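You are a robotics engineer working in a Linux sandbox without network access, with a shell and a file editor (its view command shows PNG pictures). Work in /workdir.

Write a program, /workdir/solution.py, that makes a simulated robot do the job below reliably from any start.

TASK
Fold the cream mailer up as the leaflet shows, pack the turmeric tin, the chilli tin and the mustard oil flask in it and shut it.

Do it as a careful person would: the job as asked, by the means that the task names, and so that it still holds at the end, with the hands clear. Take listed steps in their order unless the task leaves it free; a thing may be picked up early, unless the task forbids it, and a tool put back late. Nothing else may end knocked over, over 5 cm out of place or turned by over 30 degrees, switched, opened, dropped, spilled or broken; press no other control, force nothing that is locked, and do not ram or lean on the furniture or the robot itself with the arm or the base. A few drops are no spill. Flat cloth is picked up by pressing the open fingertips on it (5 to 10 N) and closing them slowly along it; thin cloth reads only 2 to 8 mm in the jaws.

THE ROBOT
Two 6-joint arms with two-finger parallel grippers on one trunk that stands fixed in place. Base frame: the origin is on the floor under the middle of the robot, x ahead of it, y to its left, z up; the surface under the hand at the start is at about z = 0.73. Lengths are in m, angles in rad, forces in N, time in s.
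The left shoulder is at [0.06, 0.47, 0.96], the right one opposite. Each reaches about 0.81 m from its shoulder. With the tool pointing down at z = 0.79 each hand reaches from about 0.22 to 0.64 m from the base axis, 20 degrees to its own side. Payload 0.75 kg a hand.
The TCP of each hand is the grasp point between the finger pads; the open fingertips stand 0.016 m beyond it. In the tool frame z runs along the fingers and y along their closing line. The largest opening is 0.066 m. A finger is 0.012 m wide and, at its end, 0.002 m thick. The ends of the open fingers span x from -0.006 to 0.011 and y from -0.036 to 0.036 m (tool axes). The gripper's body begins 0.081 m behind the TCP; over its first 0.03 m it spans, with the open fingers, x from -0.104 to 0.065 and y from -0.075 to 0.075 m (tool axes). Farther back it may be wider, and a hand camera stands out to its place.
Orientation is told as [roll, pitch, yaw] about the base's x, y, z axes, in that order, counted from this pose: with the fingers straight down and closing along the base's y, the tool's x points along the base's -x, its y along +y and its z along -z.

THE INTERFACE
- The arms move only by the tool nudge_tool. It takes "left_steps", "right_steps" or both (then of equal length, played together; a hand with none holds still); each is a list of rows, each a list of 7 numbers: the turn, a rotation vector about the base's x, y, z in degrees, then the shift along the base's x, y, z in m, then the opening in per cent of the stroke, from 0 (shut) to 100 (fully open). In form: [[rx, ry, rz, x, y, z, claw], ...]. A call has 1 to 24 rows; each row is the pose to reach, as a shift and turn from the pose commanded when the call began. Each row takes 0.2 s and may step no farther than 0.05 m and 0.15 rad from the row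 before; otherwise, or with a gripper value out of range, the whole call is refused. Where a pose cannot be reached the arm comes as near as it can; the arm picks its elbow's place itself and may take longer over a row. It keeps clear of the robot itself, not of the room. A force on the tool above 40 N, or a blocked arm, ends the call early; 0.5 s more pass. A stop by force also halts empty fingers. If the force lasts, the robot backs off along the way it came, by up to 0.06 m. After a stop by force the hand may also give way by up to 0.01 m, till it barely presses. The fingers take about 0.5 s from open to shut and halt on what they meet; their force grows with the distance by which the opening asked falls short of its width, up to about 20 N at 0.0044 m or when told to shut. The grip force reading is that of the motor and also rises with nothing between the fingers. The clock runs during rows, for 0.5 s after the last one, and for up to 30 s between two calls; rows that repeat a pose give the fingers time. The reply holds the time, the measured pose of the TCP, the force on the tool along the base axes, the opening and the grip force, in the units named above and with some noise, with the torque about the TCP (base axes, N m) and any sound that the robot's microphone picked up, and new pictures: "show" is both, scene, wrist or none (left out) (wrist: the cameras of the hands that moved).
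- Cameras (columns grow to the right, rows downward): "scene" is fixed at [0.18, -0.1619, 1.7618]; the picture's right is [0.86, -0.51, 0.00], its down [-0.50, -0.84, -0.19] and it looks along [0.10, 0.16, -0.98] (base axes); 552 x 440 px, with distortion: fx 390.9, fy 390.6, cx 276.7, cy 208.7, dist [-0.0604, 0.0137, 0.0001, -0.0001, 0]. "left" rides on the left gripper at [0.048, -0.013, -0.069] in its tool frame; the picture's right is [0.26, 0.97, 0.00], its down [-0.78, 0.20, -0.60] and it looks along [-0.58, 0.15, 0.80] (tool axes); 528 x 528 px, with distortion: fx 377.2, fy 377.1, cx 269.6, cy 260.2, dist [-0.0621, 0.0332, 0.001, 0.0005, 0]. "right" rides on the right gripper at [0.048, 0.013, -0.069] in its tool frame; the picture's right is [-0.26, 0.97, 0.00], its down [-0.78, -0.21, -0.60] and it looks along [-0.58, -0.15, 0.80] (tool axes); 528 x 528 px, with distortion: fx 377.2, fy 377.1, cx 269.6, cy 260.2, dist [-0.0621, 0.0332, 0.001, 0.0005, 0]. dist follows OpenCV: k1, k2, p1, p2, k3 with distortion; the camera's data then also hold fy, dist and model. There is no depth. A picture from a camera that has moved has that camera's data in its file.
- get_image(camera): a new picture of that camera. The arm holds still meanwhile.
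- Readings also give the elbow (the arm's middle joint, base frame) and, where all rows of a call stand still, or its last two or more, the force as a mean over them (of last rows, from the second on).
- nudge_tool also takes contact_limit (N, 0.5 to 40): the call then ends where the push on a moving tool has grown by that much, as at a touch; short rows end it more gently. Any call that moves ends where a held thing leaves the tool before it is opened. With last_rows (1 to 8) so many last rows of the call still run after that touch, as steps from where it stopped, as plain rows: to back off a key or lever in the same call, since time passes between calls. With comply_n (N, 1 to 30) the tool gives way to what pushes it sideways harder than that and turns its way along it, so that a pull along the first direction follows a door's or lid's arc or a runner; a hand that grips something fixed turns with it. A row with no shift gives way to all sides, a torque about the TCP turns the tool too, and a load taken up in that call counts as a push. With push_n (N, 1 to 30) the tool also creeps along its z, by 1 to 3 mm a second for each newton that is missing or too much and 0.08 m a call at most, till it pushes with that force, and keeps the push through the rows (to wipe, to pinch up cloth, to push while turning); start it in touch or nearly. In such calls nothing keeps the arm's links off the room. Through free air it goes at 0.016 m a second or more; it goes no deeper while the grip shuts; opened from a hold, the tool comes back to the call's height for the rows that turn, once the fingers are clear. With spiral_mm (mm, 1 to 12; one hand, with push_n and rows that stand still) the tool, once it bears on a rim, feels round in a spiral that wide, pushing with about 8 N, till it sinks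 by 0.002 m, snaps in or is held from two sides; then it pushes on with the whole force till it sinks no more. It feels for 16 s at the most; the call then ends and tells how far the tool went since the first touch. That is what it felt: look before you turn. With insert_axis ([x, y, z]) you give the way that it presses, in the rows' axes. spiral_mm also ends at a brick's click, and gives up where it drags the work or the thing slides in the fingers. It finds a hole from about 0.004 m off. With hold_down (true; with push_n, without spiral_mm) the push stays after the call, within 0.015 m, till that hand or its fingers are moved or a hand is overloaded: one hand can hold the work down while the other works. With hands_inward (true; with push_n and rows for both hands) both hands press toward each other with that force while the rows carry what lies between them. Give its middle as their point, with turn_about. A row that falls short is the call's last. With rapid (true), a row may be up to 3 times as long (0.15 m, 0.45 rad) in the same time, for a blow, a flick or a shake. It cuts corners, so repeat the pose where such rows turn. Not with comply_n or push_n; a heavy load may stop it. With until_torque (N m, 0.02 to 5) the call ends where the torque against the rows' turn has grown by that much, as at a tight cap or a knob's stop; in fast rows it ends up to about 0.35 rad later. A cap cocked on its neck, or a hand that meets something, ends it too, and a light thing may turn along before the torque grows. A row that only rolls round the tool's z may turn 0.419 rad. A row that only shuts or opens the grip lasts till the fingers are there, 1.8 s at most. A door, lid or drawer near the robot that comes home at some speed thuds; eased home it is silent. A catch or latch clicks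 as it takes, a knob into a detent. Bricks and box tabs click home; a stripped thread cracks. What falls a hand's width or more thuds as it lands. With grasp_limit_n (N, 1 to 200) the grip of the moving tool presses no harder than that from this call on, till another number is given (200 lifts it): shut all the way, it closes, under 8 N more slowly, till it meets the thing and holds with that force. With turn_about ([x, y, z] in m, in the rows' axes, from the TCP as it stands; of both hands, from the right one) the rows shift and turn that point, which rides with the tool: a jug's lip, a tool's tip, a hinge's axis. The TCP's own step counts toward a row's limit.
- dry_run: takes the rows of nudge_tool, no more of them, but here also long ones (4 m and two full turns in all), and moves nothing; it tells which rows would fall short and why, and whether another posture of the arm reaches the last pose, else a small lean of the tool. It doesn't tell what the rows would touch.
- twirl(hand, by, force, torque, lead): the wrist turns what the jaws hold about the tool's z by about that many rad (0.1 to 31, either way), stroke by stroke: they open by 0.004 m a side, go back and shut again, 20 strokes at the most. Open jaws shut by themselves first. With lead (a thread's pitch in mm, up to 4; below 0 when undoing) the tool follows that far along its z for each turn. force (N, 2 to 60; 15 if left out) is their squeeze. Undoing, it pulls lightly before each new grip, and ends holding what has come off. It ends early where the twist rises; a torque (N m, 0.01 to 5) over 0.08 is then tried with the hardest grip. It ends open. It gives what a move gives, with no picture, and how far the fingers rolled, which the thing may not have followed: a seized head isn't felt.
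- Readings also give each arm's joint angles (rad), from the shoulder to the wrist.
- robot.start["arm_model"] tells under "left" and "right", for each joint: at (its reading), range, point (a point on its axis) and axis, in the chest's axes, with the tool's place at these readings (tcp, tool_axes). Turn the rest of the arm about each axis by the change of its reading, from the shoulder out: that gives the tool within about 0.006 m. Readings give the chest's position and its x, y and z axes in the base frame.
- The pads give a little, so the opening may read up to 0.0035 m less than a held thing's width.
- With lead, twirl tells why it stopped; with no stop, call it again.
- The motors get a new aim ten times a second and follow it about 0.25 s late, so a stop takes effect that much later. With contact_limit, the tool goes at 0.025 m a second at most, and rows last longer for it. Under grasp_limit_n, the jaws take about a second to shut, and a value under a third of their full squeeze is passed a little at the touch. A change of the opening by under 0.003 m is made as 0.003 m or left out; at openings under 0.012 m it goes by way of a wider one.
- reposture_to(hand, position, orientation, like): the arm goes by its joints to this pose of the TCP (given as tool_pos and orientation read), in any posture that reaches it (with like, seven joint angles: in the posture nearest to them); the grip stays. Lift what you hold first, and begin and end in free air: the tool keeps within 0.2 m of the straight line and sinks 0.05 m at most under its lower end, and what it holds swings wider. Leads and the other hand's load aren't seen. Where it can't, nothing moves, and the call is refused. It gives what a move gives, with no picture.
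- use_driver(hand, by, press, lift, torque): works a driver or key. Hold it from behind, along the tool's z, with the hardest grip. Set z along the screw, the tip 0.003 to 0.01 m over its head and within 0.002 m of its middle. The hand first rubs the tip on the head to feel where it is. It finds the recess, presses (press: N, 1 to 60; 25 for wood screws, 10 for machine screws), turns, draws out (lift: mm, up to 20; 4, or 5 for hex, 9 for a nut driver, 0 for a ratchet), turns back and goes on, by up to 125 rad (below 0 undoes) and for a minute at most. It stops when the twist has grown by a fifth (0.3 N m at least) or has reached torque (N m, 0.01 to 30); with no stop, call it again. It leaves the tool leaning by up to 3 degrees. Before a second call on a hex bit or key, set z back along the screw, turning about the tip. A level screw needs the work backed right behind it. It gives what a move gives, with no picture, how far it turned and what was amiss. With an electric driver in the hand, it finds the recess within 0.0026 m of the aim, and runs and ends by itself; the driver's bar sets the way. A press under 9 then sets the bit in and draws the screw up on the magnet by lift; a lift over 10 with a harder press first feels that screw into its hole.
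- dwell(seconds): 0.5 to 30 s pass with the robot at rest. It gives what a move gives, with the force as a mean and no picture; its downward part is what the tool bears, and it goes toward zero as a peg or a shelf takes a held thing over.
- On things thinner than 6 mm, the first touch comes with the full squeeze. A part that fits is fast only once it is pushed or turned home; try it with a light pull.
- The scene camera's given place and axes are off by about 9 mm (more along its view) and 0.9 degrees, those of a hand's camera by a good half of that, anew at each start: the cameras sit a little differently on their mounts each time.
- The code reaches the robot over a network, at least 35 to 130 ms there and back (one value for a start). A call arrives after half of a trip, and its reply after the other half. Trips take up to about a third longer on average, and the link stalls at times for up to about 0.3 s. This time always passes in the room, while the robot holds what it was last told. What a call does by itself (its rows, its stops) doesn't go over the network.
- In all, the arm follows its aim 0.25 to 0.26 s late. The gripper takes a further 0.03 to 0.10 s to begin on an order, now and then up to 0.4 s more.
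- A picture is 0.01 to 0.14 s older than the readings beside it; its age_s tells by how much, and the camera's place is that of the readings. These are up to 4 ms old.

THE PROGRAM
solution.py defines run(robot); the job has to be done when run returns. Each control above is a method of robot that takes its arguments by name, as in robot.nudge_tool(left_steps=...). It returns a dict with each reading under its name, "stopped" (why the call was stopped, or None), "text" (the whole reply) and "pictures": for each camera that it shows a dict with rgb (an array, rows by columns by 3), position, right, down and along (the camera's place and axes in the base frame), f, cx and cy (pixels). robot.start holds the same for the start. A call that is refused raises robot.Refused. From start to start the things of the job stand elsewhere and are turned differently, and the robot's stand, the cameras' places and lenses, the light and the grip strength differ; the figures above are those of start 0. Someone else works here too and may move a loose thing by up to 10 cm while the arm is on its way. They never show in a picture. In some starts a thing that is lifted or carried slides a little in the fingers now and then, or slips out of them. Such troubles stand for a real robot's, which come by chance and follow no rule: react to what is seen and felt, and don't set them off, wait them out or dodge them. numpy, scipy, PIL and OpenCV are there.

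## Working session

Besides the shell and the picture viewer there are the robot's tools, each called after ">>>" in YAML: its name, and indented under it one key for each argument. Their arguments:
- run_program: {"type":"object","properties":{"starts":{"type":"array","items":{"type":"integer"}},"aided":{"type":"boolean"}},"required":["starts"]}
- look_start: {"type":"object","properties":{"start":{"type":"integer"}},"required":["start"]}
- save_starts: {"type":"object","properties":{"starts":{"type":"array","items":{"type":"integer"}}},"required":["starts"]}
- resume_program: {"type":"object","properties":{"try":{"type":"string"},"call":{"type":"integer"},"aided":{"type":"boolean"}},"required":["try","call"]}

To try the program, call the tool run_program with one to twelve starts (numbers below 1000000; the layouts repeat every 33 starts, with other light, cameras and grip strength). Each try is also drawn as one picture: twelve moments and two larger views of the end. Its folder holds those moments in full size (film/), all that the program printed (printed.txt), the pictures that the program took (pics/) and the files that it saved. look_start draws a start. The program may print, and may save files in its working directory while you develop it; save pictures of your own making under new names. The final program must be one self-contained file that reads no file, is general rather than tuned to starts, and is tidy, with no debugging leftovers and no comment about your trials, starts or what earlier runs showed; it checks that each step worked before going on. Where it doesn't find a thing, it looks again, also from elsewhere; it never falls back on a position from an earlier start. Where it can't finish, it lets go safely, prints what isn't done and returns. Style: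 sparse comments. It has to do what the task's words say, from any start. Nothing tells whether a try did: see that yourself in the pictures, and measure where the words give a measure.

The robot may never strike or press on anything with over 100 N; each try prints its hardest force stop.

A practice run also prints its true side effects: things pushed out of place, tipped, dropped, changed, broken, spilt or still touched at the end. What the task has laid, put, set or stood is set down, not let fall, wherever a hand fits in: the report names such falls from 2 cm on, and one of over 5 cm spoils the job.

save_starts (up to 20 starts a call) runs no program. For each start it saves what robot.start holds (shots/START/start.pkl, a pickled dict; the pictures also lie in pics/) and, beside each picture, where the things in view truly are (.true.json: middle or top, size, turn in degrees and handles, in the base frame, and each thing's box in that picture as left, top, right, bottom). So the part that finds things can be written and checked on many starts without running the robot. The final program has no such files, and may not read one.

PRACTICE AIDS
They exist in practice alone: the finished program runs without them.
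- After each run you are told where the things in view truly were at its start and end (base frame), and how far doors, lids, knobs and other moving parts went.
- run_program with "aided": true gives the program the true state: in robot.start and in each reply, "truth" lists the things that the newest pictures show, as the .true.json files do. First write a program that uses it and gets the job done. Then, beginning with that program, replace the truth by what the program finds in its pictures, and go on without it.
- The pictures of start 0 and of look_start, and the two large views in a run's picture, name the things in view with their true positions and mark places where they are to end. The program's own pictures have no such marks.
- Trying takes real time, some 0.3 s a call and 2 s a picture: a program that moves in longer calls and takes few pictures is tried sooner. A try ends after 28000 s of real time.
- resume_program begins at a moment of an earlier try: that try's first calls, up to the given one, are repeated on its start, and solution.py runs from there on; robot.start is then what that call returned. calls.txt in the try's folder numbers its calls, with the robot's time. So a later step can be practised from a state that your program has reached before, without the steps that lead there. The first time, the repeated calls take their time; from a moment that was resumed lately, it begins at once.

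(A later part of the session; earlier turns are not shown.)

```bash
cd /workdir; cat dev/f_steps.py dev/z_dev.py dev/full.py dev/sm.sh dev/tt.sh dev/e14.py
```

```text
# ---------------------------------------------------------------- folding

UP = vec(0, 0, 1)
WORK = vec(340, -20, 0)
REST = (0, 170, 198), (7, -60, 90)
Rim = namedtuple('Rim', 'hinge way radius slant finger lift')


class Folder:
    def __init__(self, bot, box):
        self.bot, self.box, self.pose = bot, box, box.pose

    def go(self, speed=150, settle=0, **paths):
        """Swing each hand to the first pose of its path, and go on straight through the others."""
        paths = {h: p if isinstance(p, list) else [p] for h, p in paths.items()}
        self.bot.move(speed, settle, **{h: self.bot.swing(h, p[0]) + p[1:] for h, p in paths.items()})

    def tip(self, hand):
        """Where the fingertips have got to, in the mailer's frame."""
        arm = self.bot.arms[hand]
        p, R = arm.pose()
        return self.box.local(hand, p + R @ tip_point(arm.gap, arm.finger))

    def rest(self):
        poses = {h: self.pose(h, *REST, STROKE) for h in HANDS}
        self.go(settle=1, **poses)
        for h in HANDS:
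            if not self.bot.arms[h].anchored:
                self.bot.anchor(h, poses[h])

    def holder(self, hand, x, y, slant, press):
        """Poses of the shut fingertips over, and on, the place where they hold the blank down."""
        def held(above=0, brace=(0, 0, 0)):
            return self.pose(hand, (x, y, 2 + above), slant, push=(0, 0, 0) if above else vec(*brace) - press * UP)
        return held

    def on_rim(self, hand, rim, fold, lip=0, out=0, push=0, down=0, lift=0):
        """An open finger's inner face against a flap's free edge, its tip lip below that edge."""
        along, across = rim.way * cos(fold) + UP * sin(fold), UP * cos(fold) - rim.way * sin(fold)
        return self.pose(hand, rim.hinge + along * rim.radius + rim.way * out - UP * lip, rim.slant, STROKE, rim.finger,
                         lift * across - push * along - down * UP)

    def bite(self, hand, rim, held, push, lip, top, rest=0):
        """Raise a flap from the angle at which it rests, by friction on its edge."""
        bot, other = self.bot, OTHER[hand]
        least = 60 * lip / rim.radius
        start, down = ((rest, lip), 0) if rest > least + 2 else ((0, 0), 3)

        def edge(*args, **more):
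            return self.on_rim(hand, rim, *args, **more)

        def braced(force):
            return held(0, .7 * force * rim.way * [1, -1, 1])

        bot.move(80, **{hand: [edge(start[0], -6, 7), edge(*start, 6, down=down)], other: held()})
        ramp = np.linspace(0, push, 2 + int(push / 3))
        bot.move(30, 1, **{hand: [edge(*start, push=f, down=down) for f in ramp], other: [braced(f) for f in ramp]})
        folds = np.linspace(max(least, start[0]), top, 2 + int(top / 14))
        easing = push * np.clip((62 - folds) / 25, 0, 1)
        bot.move(60 + rim.radius / 2, **{hand: [edge(a, lip - 1, push=f, lift=rim.lift) for a, f in zip(folds, easing)],
                                         other: [braced(f) for f in easing]})

    def let_go(self, hand, rim, held, fold):
        """Draw the finger off the raised edge, and round it down to the board."""
        path = [self.on_rim(hand, rim, a, 0, 13, lift=rim.lift) for a in np.linspace(fold - 3, 8, 3)]
        self.bot.move(130, **{hand: path, OTHER[hand]: held()})

    def shift_blank(self, target):
        """Slide the flat blank under two fingertips."""
        held = {h: self.holder(h, 15, 112, (0, -30, 90), 8) for h in HANDS}
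        self.go(**{h: [held[h](60), held[h](12)] for h in HANDS})
        self.bot.move(60, 1, **{h: held[h]() for h in HANDS})
        x, y = 7 * unit((target - self.box.place)[:2])
        self.box.place = target.copy()
        self.bot.move(30, 2, **{h: held[h](0, (x, y * SIDE[h], 0)) for h in HANDS})
        self.bot.move(100, **{h: [held[h](10), held[h](80)] for h in HANDS})

    def fold_front(self, hand):
        bot, other = self.bot, OTHER[hand]
        rim = Rim(vec(-51, 20, 0), vec(-1, 0, 0), 52.1, (2, 0, 90), 1, 3)
        held = self.holder(other, 25, 30, (0, -36, 90), 20)

        def face(fold, gap, push=0):
            across = vec(sin(fold), 0, cos(fold))
            return self.pose(hand, vec(-51 - 42 * cos(fold), 42, 1 + 42 * sin(fold)) - across, rim.slant, gap, 1, push * across)

        rest = min(self.box.folds['front'], 75)
        self.go(**{hand: self.on_rim(hand, rim, rest, -45, 7), other: [held(60), held(12)]})
        if rest < 8:
            self.bite(hand, rim, held, 9, 0, 33)
            self.let_go(hand, rim, held, 33)
        self.bite(hand, rim, held, 6.5 if rest < 30 else 2, 8, 75, rest)
        arc = (92, 50), (110, 40), (125, 30), (138, 30), (148, 30)
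        bot.move(70, **{hand: [face(a, gap, 4) for a, gap in arc], other: [held(0, (-3.5 * sin(a), 0, -3)) for a, _ in arc]})
        bot.wait(10)
        bot.move(100, **{hand: [face(a, 30) for a in (125, 100, 75)] + [self.pose(hand, (-66, 42, 85), rim.slant, 30, 1)],
                         other: [held()] * 3 + [held(40)]})

    def about(self, pose, hinge, axis, angle):
        o, R = self.box.point(*hinge), turn(rz(self.box.place[2]) @ axis * angle)
        return pose._replace(p=o + R @ (pose.p - o), R=R @ pose.R)

    def on_flap(self, hand):
        return self.holder(hand, -12, 154, (0, -31, 90), 18)

    def crease_back(self, hand):
        """Crease the back wall by tilting the base up by the front wall. Laid flat again, the base keeps the lid raised."""
        bot, other, front = self.bot, OTHER[hand], self.box.folds['front']
        on_wall, on_flap = self.holder(other, 86, 78, (-11, -30, 55), 12), self.on_flap(other)

        def grip(gap, back=0):
            tip = vec(-51 - 30 * cos(front), 48 + back, 31 + back)
            return self.about(self.pose(hand, tip, (0, -36, 90), gap), (tip[0], 0, 31), vec(0, 1, 0), front - 90)

        def tilted(angle):
            return self.about(grip(0), (51, 0, 1), vec(0, 1, 0), angle)

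        self.go(**{hand: [grip(30, 60), grip(30, 25), grip(30)]})
        bot.move(40, 1, **{hand: grip(0)})
        if self.box.place[0] > WORK[0] + 4:
            self.box.place = vec(WORK[0] + 4, self.box.place[1], 0)
            bot.move(60, 1, **{hand: grip(0)})
        self.go(**{other: [on_wall(70), on_wall(10), on_wall()]})
        bot.move(130, **{hand: [tilted(a) for a in np.linspace(0, 60, 5)[1:]]})
        bot.wait(3)
        bot.move(150, **{hand: [tilted(a) for a in (45, 30, 15, 0, 0, 0)],
                         other: [on_wall(), on_wall(20), on_wall(60), on_flap(65), on_flap(8), on_flap()]})
        bot.move(150, **{hand: [grip(30), grip(30), grip(30, 60)]})

    def fold_back(self, hand):
        """Take the raised lid by its wing, get behind it and fold the back wall well over."""
        bot, other = self.bot, OTHER[hand]
        on_flap = self.on_flap(other)

        def behind(fold, r, y, back, push=0):
            across = vec(-sin(fold), 0, cos(fold))
            return self.pose(hand, vec(51 + r * cos(fold), y, 1 + r * sin(fold)) - 2 * across, (-back, -22, 90), push=push * across)

        if self.box.folds['back'] < 15:
            self.crease_back(hand)
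        else:
            self.go(**{other: [on_flap(80), on_flap(30), on_flap()]})
        side = (-19, -34, 105)
        self.go(**{hand: [self.pose(hand, (60, 165, 95), (-10, -30, 100)), self.pose(hand, (186, 150, 70), side),
                          self.pose(hand, (185, 91, 20), side)]})
        bot.move(100, **{hand: [self.pose(hand, tip, (-20, lean, spin)) for *tip, lean, spin in (
            (178, 97, 35, -32, 105), (160, 100, 68, -28, 105), (134, 100, 93, -26, 105), (103, 98, 110, -24, 100),
            (67, 95, 119, -22, 95))]})
        arc = [(94, 128, 90, 20), (101, 128, 50, 20), (108, 122, 0, 18), (118, 100, -35, 18), (128, 62, -45, 18), (136, 45, -45, 14)]
        bot.move(130, **{hand: [behind(*a) for a in arc]})
        bot.move(50, **{hand: behind(147, 42, -45, 10, 4)})
        bot.wait(10)
        bot.move(150, **{hand: [behind(*a) for a in arc[:2:-1]] + [behind(85, 130, 20, 22), behind(83, 215, 40, 15)]})
        bot.move(150, **{hand: self.pose(hand, (30, 140, 225), (0, -25, 90)), other: on_flap(60)})

    def on_base(self, hand):
        return self.holder(hand, -28, 41, (0, -14, 90), 11)

    def hold_base(self, hand):
        held = self.on_base(hand)
        return [held(110), held(50), held(10), held()]

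    def fold_ear(self, hand, wall):
        """Push an ear round its crease and squeeze it against its wall, from where it springs back to square."""
        if wall == 'back':
            way, pitch, spin, z, clear, wall_x = 1, 0, -90, 32, vec(0, 55, 45), 54
            arc = (61, 121, 64, 48), (32, 114, 64, 48), (21, 91, 64, 51), (26, 74, 64, 57), (32, 66, 58, 59), (46, 66, 9, 59)
        else:
            way, pitch, spin, z, clear, wall_x = -1, 3, 90, 27, vec(0, 10, 50), 52.5
            arc = (61, 120, 30, 12), (38, 118, 40, 12), (21, 97, 52, 12), (21, 76, 52, 12), (26, 62, 46, 12), (38.5, 58, 14, 12)

        def behind(x, y, gap, tilt, away=0):
            return self.pose(hand, vec(way * x, y, z) + away * clear, (pitch, -tilt, spin), gap, -1)

        start, end = (arc[0][0] + 17, *arc[0][1:]), (22, 108, 40, arc[0][3])
        return ([behind(*start, 1), behind(*start)], [behind(*a) for a in arc],
                [behind(x, y, wall_x - x, tilt) for x, y, _, tilt in arc[:1:-1]] + [behind(*end), behind(*end, 1)])

    def fold_ears(self, hand, walls):
        bot, other = self.bot, OTHER[hand]
        holding = {other: self.hold_base(other)}
        for wall in walls:
            to, on, off = self.fold_ear(hand, wall)
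            turning = [self.pose(hand, (10, 170, 130), (0, -25, -90), 64)] if wall == 'back' else []
            self.go(170, **{hand: turning + to}, **holding)
            holding = {}
            bot.move(90, **{hand: on})
            bot.wait(2)
            bot.move(120, **{hand: off})
        self.go(200, **{hand: self.pose(hand, (0, 170, 140), (0, -25, -90 if wall == 'back' else 90), STROKE),
                        other: self.on_base(other)(110)})

    def raise_side(self, hand):
        bot, other = self.bot, OTHER[hand]
        out, up = self.box.side_edge(hand)
        rest = np.arctan2(up, out) / D
        rim = Rim(vec(-24, 91, 0), vec(0, 1, 0), np.hypot(out, up), (0, -2, -180), -1, 1)
        held = self.on_base(other)
        self.go(200, **{hand: [self.on_rim(hand, rim, rest, lip, 7) for lip in (up - 110, -40)], other: self.hold_base(other)})
        if rest < 5:
            self.bite(hand, rim, held, 5, 6, 28)
            self.let_go(hand, rim, held, 28)
        self.bite(hand, rim, held, 2.5, 11, 74, rest)

        def outer(y, z, gap):
            return self.pose(hand, (-24, y, z), rim.slant, gap, -1)

        def on_crease(fold):
            return outer(92.5 + 52 * cos(fold), 52 * sin(fold) - 1, 4)

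        bot.move(90, **{hand: [outer(121, 72, 22), outer(119, 47, 17)]})
        bot.move(40, 1, **{hand: on_crease(65)})
        bot.move(70, **{hand: [on_crease(a) for a in (45, 25, 8)]})
        bot.move(110, **{hand: [on_crease(25), on_crease(42), outer(152, 60, 30), outer(160, 110, 40)]})
        bot.move(150, **{hand: outer(190, 150, STROKE), other: held(110)})

    def roll_side(self, hand):
        bot, other = self.bot, OTHER[hand]

        def inner(y, z, gap=STROKE, lean=-8, push=0):
            return self.pose(hand, (-22, y, z), (-2, lean, -180), gap, 1, (0, 0, -push))

        bot.heard = ''
        self.go(200, **{hand: [inner(186, 115), inner(184, 55)], other: self.hold_base(other)})
        bot.move(110, **{hand: [inner(145, 60), inner(110, 72), inner(90, 78)]})
        bot.move(80, **{hand: [inner(72, 76), inner(56, 66), inner(47, 54, 60), inner(46, 40, 49, -7, 2)]})
        bot.move(60, **{hand: [inner(52, 25, 41, -4, 3), inner(61, 14, 32, -2, 3)]})
        bot.move(40, 1, **{hand: inner(68, 8, 25, 0, 2)})
        bot.move(30, 2, **{hand: inner(88.5, 8, 0, 0)})
        for push in (18, 24, 27, 30, 30, 30):
            if 'click' not in bot.heard:
                bot.move(30, 4, **{hand: inner(88.5, 7, 0, 0, push)})
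        bot.move(60, **{hand: [inner(88.5, 8, 0, 0), inner(76, 9, 25, 0), inner(76, 9, 25, 0)]})
        bot.move(150, **{hand: inner(76, 110, 25, 0), other: self.on_base(other)(110)})


# ================================================================ development only
import pickle, os, sys, time, traceback
np.set_printoptions(precision=2, suppress=True, linewidth=170)
class Proxy:
    def __init__(s, robot): s._r = robot; s.start = robot.start; s.Refused = robot.Refused; s.n = 0; s.truth = {}; s.log = []
    def __getattr__(s, name):
        f = getattr(s._r, name)
        def call(**kw):
            r = f(**kw); s.n += 1
            for t in r.get('truth') or []: s.truth[t['name'].replace('cream mailer ', '')] = dict(t, n=s.n)
            odd = [l for l in r['text'].split('\n') if not re.match(r'(left_|right_|chest|t:|left joints|right joints|taken)', l)]
            if odd: print('  NOTE', s.n, name, odd)
            return r
        return call
def angles(bot, cams=('scene',), tag=''):
    p = bot.robot; n0 = p.n
    for c in cams: snap(bot, c)
    T = {k: v for k, v in p.truth.items() if v['n'] > n0}
    short = lambda k: ''.join(w[0] for w in k.split()).upper()
    print(tag, f'[{p.n}]', 'box', *([T['cream mailer'][k] for k in ('centre', 'yaw', 'tilt')] if 'cream mailer' in T else []), {short(k): v['now'] for k, v in sorted(T.items()) if 'now' in v and abs(v['now']) > .5})
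def snap(bot, cam):
    return bot.look(cam)
_look = Robot.look
def _logged_look(self, camera):
    v = _look(self, camera)
    if isinstance(self.robot, Proxy):
        os.makedirs('views', exist_ok=True)
        pickle.dump(dict(cam=camera, rgb=v.rgb, K=v.K, dist=v.dist, pose=v.pose, hands={h: (*a.pose(), a.gap) for h, a in self.arms.items()}, q={h: a.q for h, a in self.arms.items()},
                         truth={k: t for k, t in self.robot.truth.items() if t['n'] == self.robot.n}), open(f'views/{self.robot.n:03d}_{camera}.pkl', 'wb'))
    return v
Robot.look = _logged_look
def checkpoint(bot, name, **extra):
    r = bot.robot; bot.robot = None; rep = bot.reply; bot.reply = None
    state = {k: v for k, v in bot.__dict__.items() if k != 'arms'}; state['arms'] = {h: dict(a.__dict__, command=tuple(a.command[:2])) for h, a in bot.arms.items()}
    pickle.dump((state, extra, r.n), open(f'ck_{name}.pkl', 'wb')); bot.robot = r; bot.reply = rep
    print('checkpoint', name, 'at call', r.n)
def restore(robot, path):
    state, extra, n = pickle.load(open(path, 'rb'))
    bot = Robot.__new__(Robot); bot.__dict__.update(state); bot.robot = Proxy(robot); bot.robot.n = n; bot.reply = robot.start
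    for h, d in list(bot.arms.items()):
        a = Arm.__new__(Arm); a.__dict__.update(dict(goal=d.get('aim'), push=np.zeros(3), finger=0, load=np.zeros(6), anchored=True)); a.__dict__.update(d); bot.arms[h] = a; a.command = Pose(*a.command[:2], a.claw)
    return bot, extra
def tip(bot, h, f=0):
    a = bot.arms[h]; p, R = a.pose(); return p + R @ tip_point(a.gap, f)
_take = Robot.take
def _logged_take(self, reply):
    _take(self, reply)
    with open('joints.pkl', 'ab') as f:
        pickle.dump({h: (a.q, None if a.command is None else inverse(h, *a.command[:2]), a.goal, a.force, reply[h + '_ft_torque'], a.gap, reply[h + '_grip_force']) for h, a in self.arms.items()}, f)
Robot.take = _logged_take
def where(bot, box, h, f=0): return box.local(h, tip(bot, h, f * SIDE[h])).round(1)
def true_box(bot, cams=('scene',)):
    angles(bot, cams); t = bot.robot.truth['cream mailer']; return vec(1000 * t['centre'][0], 1000 * t['centre'][1], (t['yaw'] + 180) % 180 - 90)
TRACE = dict(cams=None, box=None)
def _trace(bot, what):
    if TRACE['cams'] is None: return
    box = TRACE['box']; fr = sys._getframe(2)
    if fr.f_code.co_name == 'go': fr = fr.f_back
    print(f"{fr.f_code.co_name[:10]} t{bot.reply['t']:.0f}", *[f"{h[0].upper()} {box.local(h, tip(bot, h, round(a.finger))).round(0).astype(int).tolist()} g{a.gap:.0f} F{a.force.round(0).astype(int).tolist()}".replace(', ', ',') for h, a in bot.arms.items()], end=' ')
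    angles(bot, TRACE['cams']) if TRACE['cams'] and fr.f_code.co_name != 'rest' else print(f'[{bot.robot.n}]')
_move, _wait = Robot.move, Robot.wait
def _m(self, *a, **k):
    try: _move(self, *a, **k)
    finally: _trace(self, 'move')
def _w(self, *a, **k): _wait(self, *a, **k); _trace(self, 'wait')
Robot.move, Robot.wait = _m, _w
SHORT = {'front': 'FW', 'back': 'BW', 'lid': 'L', 'tuck': 'TF', 'base': 'base'}
for _h in HANDS:
    for _a, _b in dict(FE='front ear', BE='back ear', OW='outer', WT='top', IW='inner', LW='wing').items(): SHORT[_h + ' ' + _b] = _h[0].upper() + _a
def compare(job):
    p = job.bot.robot; T = {k: v for k, v in p.truth.items() if v['n'] > p.n - 3}
    tr = {''.join(w[0] for w in k.split()).upper(): v['now'] for k, v in T.items() if 'now' in v}
    t = T.get('cream mailer'); out = [f"SEEN[{p.n}] t{job.bot.reply['t']:.0f}", '%.0f,%.0f,%.1f' % tuple(job.box.place)]
    if t: out.append('(%.0f,%.0f,%.0f,tilt%s)' % (1000 * t['centre'][0], 1000 * t['centre'][1], (t['yaw'] + 180) % 180 - 90, t['tilt']))
    for k, v in job.box.folds.items():
        w = tr.get(SHORT[k])
        if k not in job.box.locked and (abs(v) > 3 or (w and abs(w) > 2)) or (w and abs(w - v) > 3): out.append(f"{SHORT[k]}{v:.0f}" + (f"/{w:.0f}" if w is not None else ''))
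    for it in ITEMS:
        sp, t = job.spots.get(it), T.get(it.name)
        loc = lambda c: '%.0f,%.0f' % tuple(job.box.local('left', vec(*c[:2], 0))[:2])
        out.append(f"{it.name[0]}:" + (loc(sp.centre) if sp else '-') + (f"/{loc(1000 * vec(*t['centre']))}" + (f" TILT{t['tilt']}" if t['tilt'] else '') if t and (not sp or t['tilt'] or np.linalg.norm(sp.centre - 1000 * vec(*t['centre'][:2])) > 6) else ''))
    print(*out)
_survey, _attempt = Job.survey, Job.attempt
def _s(self, hoped):
    TRACE['box'] = self.box
    try: _survey(self, hoped)
    finally: compare(self)
    r = self.bot.robot; bot = self.bot
    state = {k: v for k, v in bot.__dict__.items() if k not in ('arms', 'robot', 'reply')}
    state['arms'] = {h: dict(a.__dict__, command=tuple(a.command[:2])) for h, a in bot.arms.items()}
    extra = dict(place=self.box.place, folds=self.box.folds, locked=self.box.locked, spots={it.name: tuple(sp) for it, sp in self.spots.items()},
                 job={k: v for k, v in self.__dict__.items() if k not in ('bot', 'box', 'pose', 'spots')})
    pickle.dump((state, extra, r.n), open(f'ck_{r.n}.pkl', 'wb'))
def _a(self, step):
    print('STEP', step.name); _attempt(self, step)
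Job.survey, Job.attempt = _s, _a
def resume(robot, path, cams=()):
    bot, ex = restore(robot, '/workdir/runs/' + path); box = Box(ex['place']); box.folds.update(ex['folds']); box.locked = ex['locked']
    job = Job(bot, box, ex['job'].get('board', BLANK[:4])); job.__dict__.update(ex['job']); job.spots = {it: Spot(*ex['spots'][it.name][:2]) for it in ITEMS if it.name in ex['spots']}
    TRACE.update(cams=cams, box=box); return job
_run = run
def full(robot):
    TRACE.update(cams=(), box=Box((348, -20, 0)))
    _run(Proxy(robot))
def steps(job, n=99):
    try:
        while n and (step := job.forming_step() or job.closing_step()):
            job.attempt(step); n -= 1
    except Trouble as t: print('Not done:', t)
def run(robot):
    full(robot)
for n in "$@"; do for d in /workdir/runs/${n}_*; do echo "## $d"; grep -E "^(SEEN|STEP|Not done|The mailer|Traceback|calibration|[a-z ]+: [a-z])|Error|NOTE" $d/printed.txt | sed 's/^  NOTE/ N/' | cut -c1-${W:-200}; done; done
sed "s/'//g; s/, 0.743//; s/: /:/g; s/, /,/g" /workdir/runs/$1_*/printed.txt | sed -E 's/,?[LR](FE|BE|OW|WT|IW):[0-9.-]+//g' | grep -v "stops so far: [0-9]*,the hardest at [0-9]* N\]$" | cut -c1-${W:-230}
def fine_steps():
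    mv = Robot.move
    def fine(self, speed=100., settle=0, holding=False, **paths):
        if len(paths) == 1 and isinstance(next(iter(paths.values())), list) and sys._getframe(1).f_code.co_name != 'go':
            (h, ps), = paths.items()
            for p in ps: mv(self, speed, settle, holding, **{h: p})
        else: mv(self, speed, settle, holding, **paths)
    Robot.move = fine
def old_shut(self, hand):
        def on_side(hand):
            return [self.pose(hand, (-23, 86 + above / 2, 55 + above), (0, -46, 90), 38, push=(0, 0, 0 if above else -15)) for above in (70, 12, 0)]
        def on_lid(hand, fold, r, tilt, gap=STROKE, above=0, push=0):
            tip = LID + ry(-fold) @ vec(1 + above, 20, r)
            return self.pose(hand, tip, (tilt, -10, -90), gap, 1, (0, 0, -push))
        def astride(hand, fold, tuck):
            line = ry(-fold) @ (vec(1, 0, 68) - vec(0, 0, 100) - ry(-tuck) @ vec(1, 0, 28))
            return on_lid(hand, fold, 68, np.arctan2(line[2], line[0]) / D, np.linalg.norm(line))
        bot, other = self.bot, OTHER[hand]
        rest = np.clip(self.box.folds['lid'], 0, 46)
        arc = [(rest, 76)] + [(a, r) for a, r in ((12, 76), (24, 76), (36, 74), (46, 71)) if a > rest]
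        start = on_lid(hand, rest, 76, 0, above=7)
        self.go(**{hand: [start._replace(p=start.p + 104 * UP), start], other: on_side(other)})
        bot.move(50, **{hand: [on_lid(hand, a, r, 0) for a, r in arc]})
        bot.move(100, **{other: on_side(other)[::-1]})
        bot.move(50, **{hand: on_lid(hand, 54, 68, 0)})
        if STOP: 
            bot.move(80, **{hand: on_lid(hand, 54, 68, 0, above=60)}); return
        bot.move(40, 1, **{hand: [astride(hand, *a) for a in ((54, 75), (55, 95), (56, 112))]})
        bot.move(40, 1, **{hand: [astride(hand, *a) for a in ((62, 112), (69, 110))]})
        bot.move(60, **{hand: [on_lid(hand, 71, 68, 14, 50), on_lid(hand, 74, 68, 0)]})
        bot.move(40, 2, **{hand: [on_lid(hand, 82, 68, 0), on_lid(hand, 90, 68, 0, push=5)]})
        bot.move(40, 3, **{hand: on_lid(hand, 90, 68, 0, push=14)})
        bot.move(80, **{hand: [on_lid(hand, 90, 68, 0), on_lid(hand, 90, 68, 0, above=90)]})
STOP = False
def run(robot):
    job = resume(robot, '057_start43/ck_338.pkl', ('scene', 'left', 'right'))
    fine_steps()
    old_shut(job, 'left')
```

>>> resume_program:
  try: "057_start47"
  call: 342
  aided: true

```text
start 47: the program ran to its end; ended at 864 s after 80 calls; force stops 0; side effects: none; picture: runs/064_start47/film.png
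truly, at the start (base frame, m): cream mailer middle [0.398, -0.12, 0.743], turned -90.0 degrees; turmeric tin middle [0.417, 0.192, 0.755], turned 101.0 degrees; cream mailer inside top [0.402, -0.12, 0.744], turned -90.0 degrees; chilli tin middle [0.571, 0.042, 0.755], turned -20.0 degrees; mustard oil flask middle [0.432, -0.386, 0.752], turned 90.0 degrees; cream mailer right back ear middle [0.473, -0.23, 0.743], turned to 0.0 degrees (shut 90.0, open 0.0); cream mailer right outer wall middle [0.398, -0.237, 0.743], turned to 0.0 degrees (shut 90.0, open 0.0); cream mailer right wall top middle [0.398, -0.265, 0.743], turned to -0.0 degrees (shut 90.0, open 0.0); cream mailer right inner wall middle [0.398, -0.293, 0.743], turned to -0.0 degrees (shut 90.0, open 0.0); cream mailer right lid wing middle [0.552, -0.222, 0.743], turned to 0.0 degrees (shut 90.0, open 0.0); cream mailer right front ear middle [0.323, -0.23, 0.743], turned to -0.0 degrees (shut 90.0, open 0.0); cream mailer left inner wall middle [0.398, 0.053, 0.743], turned to -0.0 degrees (shut 90.0, open 0.0); cream mailer back wall middle [0.475, -0.12, 0.743], turned to -0.0 degrees (shut 90.0, open 0.0); cream mailer left wall top middle [0.398, 0.025, 0.743], turned to -0.0 degrees (shut 90.0, open 0.0); blue styling board middle [0.463, -0.12, 0.736], turned -90.0 degrees; cream mailer left front ear middle [0.323, -0.01, 0.743], turned to -0.0 degrees (shut 90.0, open 0.0)
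truly, at the end (base frame, m): cream mailer middle [0.336, -0.018, 0.743], turned -84.0 degrees; cream mailer left wall top middle [0.327, 0.07, 0.795], turned to 87.7 degrees (shut 90.0, open 0.0); cream mailer right wall top middle [0.345, -0.106, 0.795], turned to 86.3 degrees (shut 90.0, open 0.0); cream mailer left outer wall middle [0.326, 0.072, 0.769], turned to 89.5 degrees (shut 90.0, open 0.0); cream mailer left lid wing middle [0.327, 0.063, 0.774], turned to 93.0 degrees (shut 90.0, open 0.0); cream mailer left inner wall middle [0.327, 0.067, 0.77], turned to 91.5 degrees (shut 90.0, open 0.0); cream mailer right outer wall middle [0.345, -0.109, 0.769], turned to 89.5 degrees (shut 90.0, open 0.0); cream mailer right lid wing middle [0.343, -0.099, 0.774], turned to 93.7 degrees (shut 90.0, open 0.0); cream mailer right inner wall middle [0.344, -0.104, 0.77], turned to 92.9 degrees (shut 90.0, open 0.0); cream mailer lid middle [0.336, -0.018, 0.793], turned to 91.0 degrees (shut 90.0, open 0.0); cream mailer back wall middle [0.386, -0.013, 0.769], turned to 91.3 degrees (shut 90.0, open 0.0); blue styling board middle [0.464, -0.12, 0.736], turned -90.0 degrees; cream mailer tuck flap middle [0.287, -0.023, 0.768], turned to 88.5 degrees (shut 90.0, open 0.0); cream mailer front wall middle [0.285, -0.023, 0.769], turned to 89.1 degrees (shut 90.0, open 0.0); red towel middle [0.621, 0.378, 0.755], its own corners [[0.714, 0.306, 0.731], [0.607, 0.398, 0.731], [0.571, 0.312, 0.731], [0.702, 0.422, 0.731]], 21% lying open
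truly, parts that move: cream mailer right back ear turns from 90 (shut) to 0 (open) degrees: 0 at the start, 0 to 89.4 on the way, 89.4 at the end; cream mailer right outer wall turns from 90 (shut) to 0 (open) degrees: 0 at the start, 0 to 90.5 on the way, 89.5 at the end; cream mailer right wall top turns from 90 (shut) to 0 (open) degrees: -0 at the start, -0 to 86.5 on the way, 86.3 at the end; cream mailer right inner wall turns from 90 (shut) to 0 (open) degrees: -0 at the start, -0 to 92.9 on the way, 92.9 at the end; cream mailer right lid wing turns from 90 (shut) to 0 (open) degrees: 0 at the start, 0 to 93.8 on the way, 93.7 at the end; cream mailer right front ear turns from 90 (shut) to 0 (open) degrees: -0 at the start, -0 to 91.2 on the way, 89.4 at the end; cream mailer left inner wall turns from 90 (shut) to 0 (open) degrees: -0 at the start, -0 to 91.5 on the way, 91.5 at the end; cream mailer back wall turns from 90 (shut) to 0 (open) degrees: -0 at the start, -0 to 91.5 on the way, 91.3 at the end
T': 87.7, 'L': 70.2, 'RIW': 92.8, 'RLW': 93.7, 'ROW': 90.5, 'RWT': 86.4, 'TF': 133.5}
fine t843 L [-17,18,71] g33 F[-3,6,8] R [-25,92,51] g38 F[1,-4,20]  [392] box [0.338, -0.019, 0.743] -85.0 0 {'FW': 89.9, 'LFE': 89.4, 'LIW': 91.5, 'LLW': 93.0, 'LWT': 87.7, 'L': 72.9, 'RFE': 91.1, 'RIW': 92.8, 'RLW': 93.7, 'ROW': 90.5, 'RWT': 86.3, 'TF': 133.7}
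fine t844 L [-17,18,71] g33 F[-3,5,6] R [-26,91,60] g38 F[0,0,-2]  [395] box [0.338, -0.019, 0.743] -85.0 0 {'FW': 89.9, 'LFE': 89.4, 'LLW': 93.0, 'LWT': 87.7, 'L': 73.2, 'RFE': 89.4, 'RIW': 92.9, 'RLW': 93.7, 'ROW': 89.5, 'RWT': 86.3, 'TF': 133.6}
fine t846 L [-17,18,71] g33 F[-4,4,7] R [-24,117,122] g38 F[2,2,-2]  [398] box [0.338, -0.019, 0.743] -85.0 0 {'BW': 90.3, 'FW': 89.9, 'LFE': 89.4, 'LIW': 91.5, 'LLW': 93.0, 'LOW': 89.5, 'LWT': 87.7, 'L': 73.3, 'RLW': 93.7, 'RWT': 86.3, 'TF': 133.6}
fine t848 L [-16,21,63] g66 F[-1,5,2] R [-24,118,122] g38 F[2,2,-3]  [401] box [0.336, -0.018, 0.743] -84.0 0 {'BW': 91.5, 'FW': 89.8, 'LFE': 89.5, 'LIW': 91.5, 'LLW': 93.0, 'LOW': 89.5, 'LWT': 87.7, 'L': 79.7, 'RLW': 93.7, 'RWT': 86.3, 'TF': 98.4}
fine t850 L [-16,21,53] g66 F[0,2,13] R [-24,118,122] g38 F[2,2,-3]  [404] box [0.336, -0.018, 0.743] -84.0 0 {'BW': 91.3, 'FW': 89.1, 'LBE': 89.5, 'LFE': 89.4, 'LIW': 91.5, 'LLW': 93.0, 'LOW': 89.5, 'LWT': 87.7, 'L': 91.1, 'RWT': 86.3, 'TF': 88.5}
fine t852 L [-16,21,53] g66 F[2,-5,20] R [-24,118,123] g38 F[2,2,-2]  [407] box [0.336, -0.018, 0.743] -84.0 0 {'BW': 91.3, 'FW': 89.1, 'LBE': 89.5, 'LFE': 89.4, 'LIW': 91.5, 'LLW': 93.0, 'LOW': 89.5, 'LWT': 87.7, 'L': 91.1, 'RWT': 86.3, 'TF': 88.4}
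fine t853 L [-16,21,55] g66 F[0,0,1] R [-24,118,122] g38 F[2,1,-2]  [410] box [0.336, -0.018, 0.743] -84.0 0 {'BW': 91.3, 'FW': 89.1, 'LBE': 89.5, 'LFE': 89.4, 'LIW': 91.5, 'LLW': 93.0, 'LOW': 89.5, 'LWT': 87.7, 'L': 91.0, 'RWT': 86.3, 'TF': 88.5}
fine t855 L [-17,21,142] g66 F[1,0,-3] R [-24,118,123] g38 F[1,2,-2]  [413] box [0.336, -0.018, 0.743] -84.0 0 {'FW': 89.1, 'LFE': 89.4, 'LLW': 93.0, 'LWT': 87.7, 'L': 91.0, 'RFE': 89.4, 'RIW': 92.9, 'RLW': 93.7, 'ROW': 89.5, 'RWT': 86.3, 'TF': 88.5}
fine t862 L [-1,171,193] g66 F[4,-3,-1] R [-2,171,196] g66 F[3,1,-2]  [417] box [0.336, -0.018, 0.743] -84.0 0 {'LBE': 89.5, 'LFE': 89.4, 'LIW': 91.5, 'LLW': 93.0, 'LOW': 89.5, 'LWT': 87.7, 'L': 91.0, 'RFE': 89.4, 'RIW': 92.9, 'RLW': 93.7, 'ROW': 89.5, 'RWT': 86.3}
SEEN[422] t864 331,-20,6.1 (336,-18,6,tilt0) L92/91 TF79/88 LLW91/93 RLW91/94 RWT90/86 RIW90/93 t:22,43/12,51 c:16,-63/13,-54 m:18,-6/11,3
```

```bash
cd /workdir; sh dev/tt.sh 064; W=200 sh dev/sm.sh 057 | grep -A80 start43 | head -60
```

```text
fine t816 L [58,20,130] g64 F[0,0,2] R [-22,118,123] g38 F[-1,-1,1]  [346] box [0.348,-0.023] -89.0 0 {BW:89.2,LLW:93.1,L:-0.7,RLW:93.8,TF:75.9}
fine t818 L [58,21,127] g64 F[1,-1,2] R [-22,88,67] g38 F[-2,-2,2]  [349] box [0.348,-0.023] -89.0 0 {BW:89.2,FW:89.9,LLW:93.1,L:-0.7,RLW:93.8,TF:75.9}
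fine t819 L [58,21,127] g64 F[0,-1,1] R [-21,87,59] g38 F[-2,-1,3]  [352] box [0.348,-0.023] -89.0 0 {BW:89.3,FW:89.9,LLW:93.1,L:-0.7,RLW:93.8,TF:75.9}
fine t821 L [58,21,127] g64 F[-1,0,1] R [-21,89,57] g37 F[4,1,24]  [355] box [0.348,-0.023,0.745] -89.0 2 {BW:89.3,FW:89.9,LLW:93.1,L:-0.7,RLW:93.8,TF:75.9}
fine t822 L [53,23,126] g64 F[5,-8,0] R [-22,89,57] g37 F[3,1,23]  [358] box [0.348,-0.023,0.745] -89.0 2 {BW:89.3,FW:89.9,LLW:93.1,RLW:93.8,TF:75.9}
fine t824 L [38,22,126] g64 F[4,-4,-1] R [-22,89,57] g37 F[3,-1,24]  [361] box [0.348,-0.023,0.746] -89.0 2 {BW:91.5,FW:89.9,LLW:93.1,L:8.7,RLW:93.8,TF:75.9}
fine t825 L [23,20,122] g64 F[3,-3,-1] R [-24,91,53] g37 F[3,0,16]  [364] box [0.342,-0.022] -87.0 0 {BW:91.5,FW:89.9,LLW:93.0,L:15.3,RLW:93.7,TF:75.8}
fine t826 L [8,18,115] g64 F[4,-4,0] R [-24,92,52] g37 F[3,0,16]  [367] box [0.341,-0.021] -86.0 0 {BW:91.5,FW:89.9,LLW:93.0,L:28.1,RLW:93.7,TF:75.8}
fine t828 L [0,18,108] g65 F[4,-6,2] R [-24,92,52] g37 F[2,-1,17]  [370] box [0.341,-0.021] -86.0 0 {BW:91.5,FW:89.9,LLW:93.0,L:36.3,RLW:93.7,TF:73.2}
fine t829 L [-4,18,104] g66 F[1,-1,16] R [-25,92,52] g37 F[2,-1,15]  [373] box [0.341,-0.021] -86.0 0 {FW:89.9,LLW:93.0,L:40.8,RLW:93.7,TF:68.5}
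fine t831 L [14,19,116] g55 F[7,2,12] R [-25,93,52] g38 F[1,-1,19]  [376] box [0.341,-0.021] -86.0 0 {BW:91.5,FW:89.9,LLW:93.0,L:21.0,RLW:93.7,TF:95.9}
  NOTE 377 nudge_tool [stopped in row 7 (left hand):the held thing left the tool; the commanded pose is now the measured one]
fine t835 L [-6,18,102] g41 F[1,-3,3] R [-25,92,51] g38 F[-2,-7,23]  [380] box [0.338,-0.02] -85.0 0 {BW:91.5,FW:89.9,LLW:93.0,L:41.4,RLW:93.7,TF:110.2}
fine t837 L [-9,18,92] g32 F[1,-5,0] R [-25,92,51] g38 F[0,-4,21]  [383] box [0.339,-0.02] -85.0 0 {BW:91.4,FW:89.9,LLW:93.0,L:50.6,RLW:93.7,TF:130.9}
fine t839 L [-15,18,82] g32 F[0,-2,3] R [-25,92,51] g38 F[-1,-3,22]  [386] box [0.339,-0.02] -85.0 0 {FW:89.9,LLW:93.0,L:61.4,RLW:93.7,TF:132.6}
fine t841 L [-16,18,74] g32 F[-2,4,4] R [-25,92,51] g38 F[1,-4,20]  [389] box [0.338,-0.019] -85.0 0 {FW:89.9,LLW:93.0,L:70.2,RLW:93.7,TF:133.5}
fine t843 L [-17,18,71] g33 F[-3,6,8] R [-25,92,51] g38 F[1,-4,20]  [392] box [0.338,-0.019] -85.0 0 {FW:89.9,LLW:93.0,L:72.9,RLW:93.7,TF:133.7}
fine t844 L [-17,18,71] g33 F[-3,5,6] R [-26,91,60] g38 F[0,0,-2]  [395] box [0.338,-0.019] -85.0 0 {FW:89.9,LLW:93.0,L:73.2,RLW:93.7,TF:133.6}
fine t846 L [-17,18,71] g33 F[-4,4,7] R [-24,117,122] g38 F[2,2,-2]  [398] box [0.338,-0.019] -85.0 0 {BW:90.3,FW:89.9,LLW:93.0,L:73.3,RLW:93.7,TF:133.6}
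fine t848 L [-16,21,63] g66 F[-1,5,2] R [-24,118,122] g38 F[2,2,-3]  [401] box [0.336,-0.018] -84.0 0 {BW:91.5,FW:89.8,LLW:93.0,L:79.7,RLW:93.7,TF:98.4}
fine t850 L [-16,21,53] g66 F[0,2,13] R [-24,118,122] g38 F[2,2,-3]  [404] box [0.336,-0.018] -84.0 0 {BW:91.3,FW:89.1,LLW:93.0,L:91.1,TF:88.5}
fine t852 L [-16,21,53] g66 F[2,-5,20] R [-24,118,123] g38 F[2,2,-2]  [407] box [0.336,-0.018] -84.0 0 {BW:91.3,FW:89.1,LLW:93.0,L:91.1,TF:88.4}
fine t853 L [-16,21,55] g66 F[0,0,1] R [-24,118,122] g38 F[2,1,-2]  [410] box [0.336,-0.018] -84.0 0 {BW:91.3,FW:89.1,LLW:93.0,L:91.0,TF:88.5}
fine t855 L [-17,21,142] g66 F[1,0,-3] R [-24,118,123] g38 F[1,2,-2]  [413] box [0.336,-0.018] -84.0 0 {FW:89.1,LLW:93.0,L:91.0,RLW:93.7,TF:88.5}
fine t862 L [-1,171,193] g66 F[4,-3,-1] R [-2,171,196] g66 F[3,1,-2]  [417] box [0.336,-0.018] -84.0 0 {,LLW:93.0,L:91.0,RLW:93.7}
SEEN[422] t864 331,-20,6.1 (336,-18,6,tilt0) L92/91 TF79/88 LLW91/93 RLW91/94 RWT90/86 RIW90/93 t:22,43/12,51 c:16,-63/13,-54 m:18,-6/11,3
## /workdir/runs/057_start43
calibration [346.65 -18.91   0.1 ] [0.6 1.  1.1 1.1 1.1 0.3 1.5 1.2 0.9 0.7 0.9 1.5 1.1 0.5]
SEEN[37] t59 347,-18,0.2 (348,-20,0,tilt0) t:-/-54,289 c:101,216 m:90,-180
STEP find the turmeric tin
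SEEN[46] t81 347,-19,0.2 (348,-20,0,tilt0) t:-54,291 c:101,216 m:90,-180
STEP set the chilli tin aside
SEEN[64] t119 347,-18,0.2 (348,-20,0,tilt0) t:-54,290 c:-/89,278 m:89,-180
STEP find the chilli tin
SEEN[73] t142 347,-18,0.2 (348,-20,0,tilt0) t:-54,290 c:89,280 m:89,-180
STEP set the mustard oil flask aside
SEEN[91] t180 347,-18,0.2 (348,-20,0,tilt0) t:-54,290 c:89,280 m:87,-278
STEP fold the front wall
SEEN[106] t214 345,-16,0.4 (347,-18,0,tilt0) FW88/89 LFE-3/-12 RFE-3/-12 t:-51,289 c:91,278 m:88,-281
STEP fold the back wall
SEEN[125] t265 343,-14,-0.0 (344,-16,0,tilt0) FW87 BW83 LFE-3/-12 RFE-3/-12 t:-51,286 c:91,276 m:92,-282
STEP fold the right ears
SEEN[140] t304 342,-13,0.8 (344,-14,1,tilt0) FW85 BW82 LFE-3/-12 RFE92/92 RBE95/95 t:-47,285 c:95,273 m:89,-284
STEP fold the left ears
SEEN[155] t344 341,-14,0.6 (343,-15,0,tilt0) FW85 BW85 LFE90/90 LBE94/93 RFE92/92 RBE95/95 t:-46,286 c:95,274 m:91,-283
STEP raise the left side
SEEN[175] t389 340,-16,0.6 (341,-17,0,tilt0) FW85 BW83 LFE89/90 LBE93/93 LLW3/1 LOW29/28 LWT27/34 LIW7/3 RFE92/92 RBE95/95 t:-45,288 c:96,276 m:92,-281
STEP raise the right side
SEEN[195] t437 338,-14,0.6 (340,-15,0,tilt0) FW84 BW83 LFE89/90 LBE93/93 LLW3/1 LOW29/28 LWT27/34 LIW7/3 RFE92 RBE95 ROW28/26 RWT18/34 RIW18/5 t:-43,286 c:98,274 m:93,-283
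STEP roll the right side
 N 209 nudge_tool ['heard: click']
SEEN[216] t487 337,-11,2.0 (338,-12,2,tilt0) L4 LFE89/90 LBE93/93 LOW29/28 LWT27/34 LIW7/3 t:-35,284 c:106,269 m:88,-287
STEP roll the left side
 N 227 nudge_tool ['heard: click']
SEEN[234] t532 335,-13,1.2 (336,-14,1,tilt0) t:-37,286 c:102,271 m:94,-284
STEP pack the turmeric tin
SEEN[252] t578 335,-13,1.2 (336,-14,1,tilt0) t:-2,50 c:102,271 m:94,-285
STEP pack the chilli tin
SEEN[270] t622 335,-13,1.2 (336,-14,1,tilt0) t:-2,50 c:-2,-47 m:94,-285
STEP pack the mustard oil flask
SEEN[288] t666 335,-12,1.2 (336,-14,1,tilt0) t:-2,50 c:-1,-63 m:-3,-2
STEP fold the tuck flap
SEEN[303] t698 368,-13,1.0 (369,-14,1,tilt0) L4 TF64/66 t:-2,50 c:-1,-63 m:-3,-2
STEP move the tray
SEEN[312] t713 350,-14,0.6 (343,-16,0,tilt0) L4 TF64/55 t:-9,50 c:-4,-63 m:-7,-2
STEP fold the right wing
SEEN[325] t745 350,-13,0.5 (350,-15,0,tilt0) TF66/55 LLW3/1 RLW94/94 t:2,49 c:3,-64 m:7,-4
STEP fold the left wing
SEEN[338] t778 351,-15,1.1 (352,-16,1,tilt0) TF64/57 LLW92/93 RLW94/94 t:6,50 c:9,-63 m:10,-2
STEP shut the lid
 N 347 nudge_tool ['stops so far: 1, the hardest at 43 N', 'stopped in row 5 (left hand): the force on the tool passed its limit at 43 N (the readings are from after the stop); the commanded pose is n
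shut the lid: a move ended early: stopped in row 5 (left hand): the force on the tool passed its limit at 43 N (the readings are from after the stop); the commanded pose is now the measured one
 N 348 nudge_tool ['stops so far: 1, the hardest at 43 N']
 N 349 nudge_tool ['stops so far: 1, the hardest at 43 N']
 N 350 nudge_tool ['stops so far: 1, the hardest at 43 N']
 N 351 nudge_tool ['stops so far: 1, the hardest at 43 N']
 N 352 reposture_to ['stops so far: 1, the hardest at 43 N']
 N 353 reposture_to ['stops so far: 1, the hardest at 43 N']
 N 357 nudge_tool ['stops so far: 1, the hardest at 43 N']
SEEN[360] t820 332,-18,8.5 (333,-19,8,tilt0) L26/22 TF64/69 LLW92/93 RLW93/94 t:32,49/10,51 c:20,-63/11,-62 m:29,-3/14,-3
STEP move the tray
 N 361 nudge_tool ['stops so far: 1, the hardest at 43 N']
 N 362 nudge_tool ['stops so far: 1, the hardest at 43 N']
 N 363 nudge_tool ['stops so far: 1, the hardest at 43 N']
 N 364 nudge_tool ['stops so far: 1, the hardest at 43 N']
 N 365 nudge_tool ['stops so far: 1, the hardest at 43 N']
```

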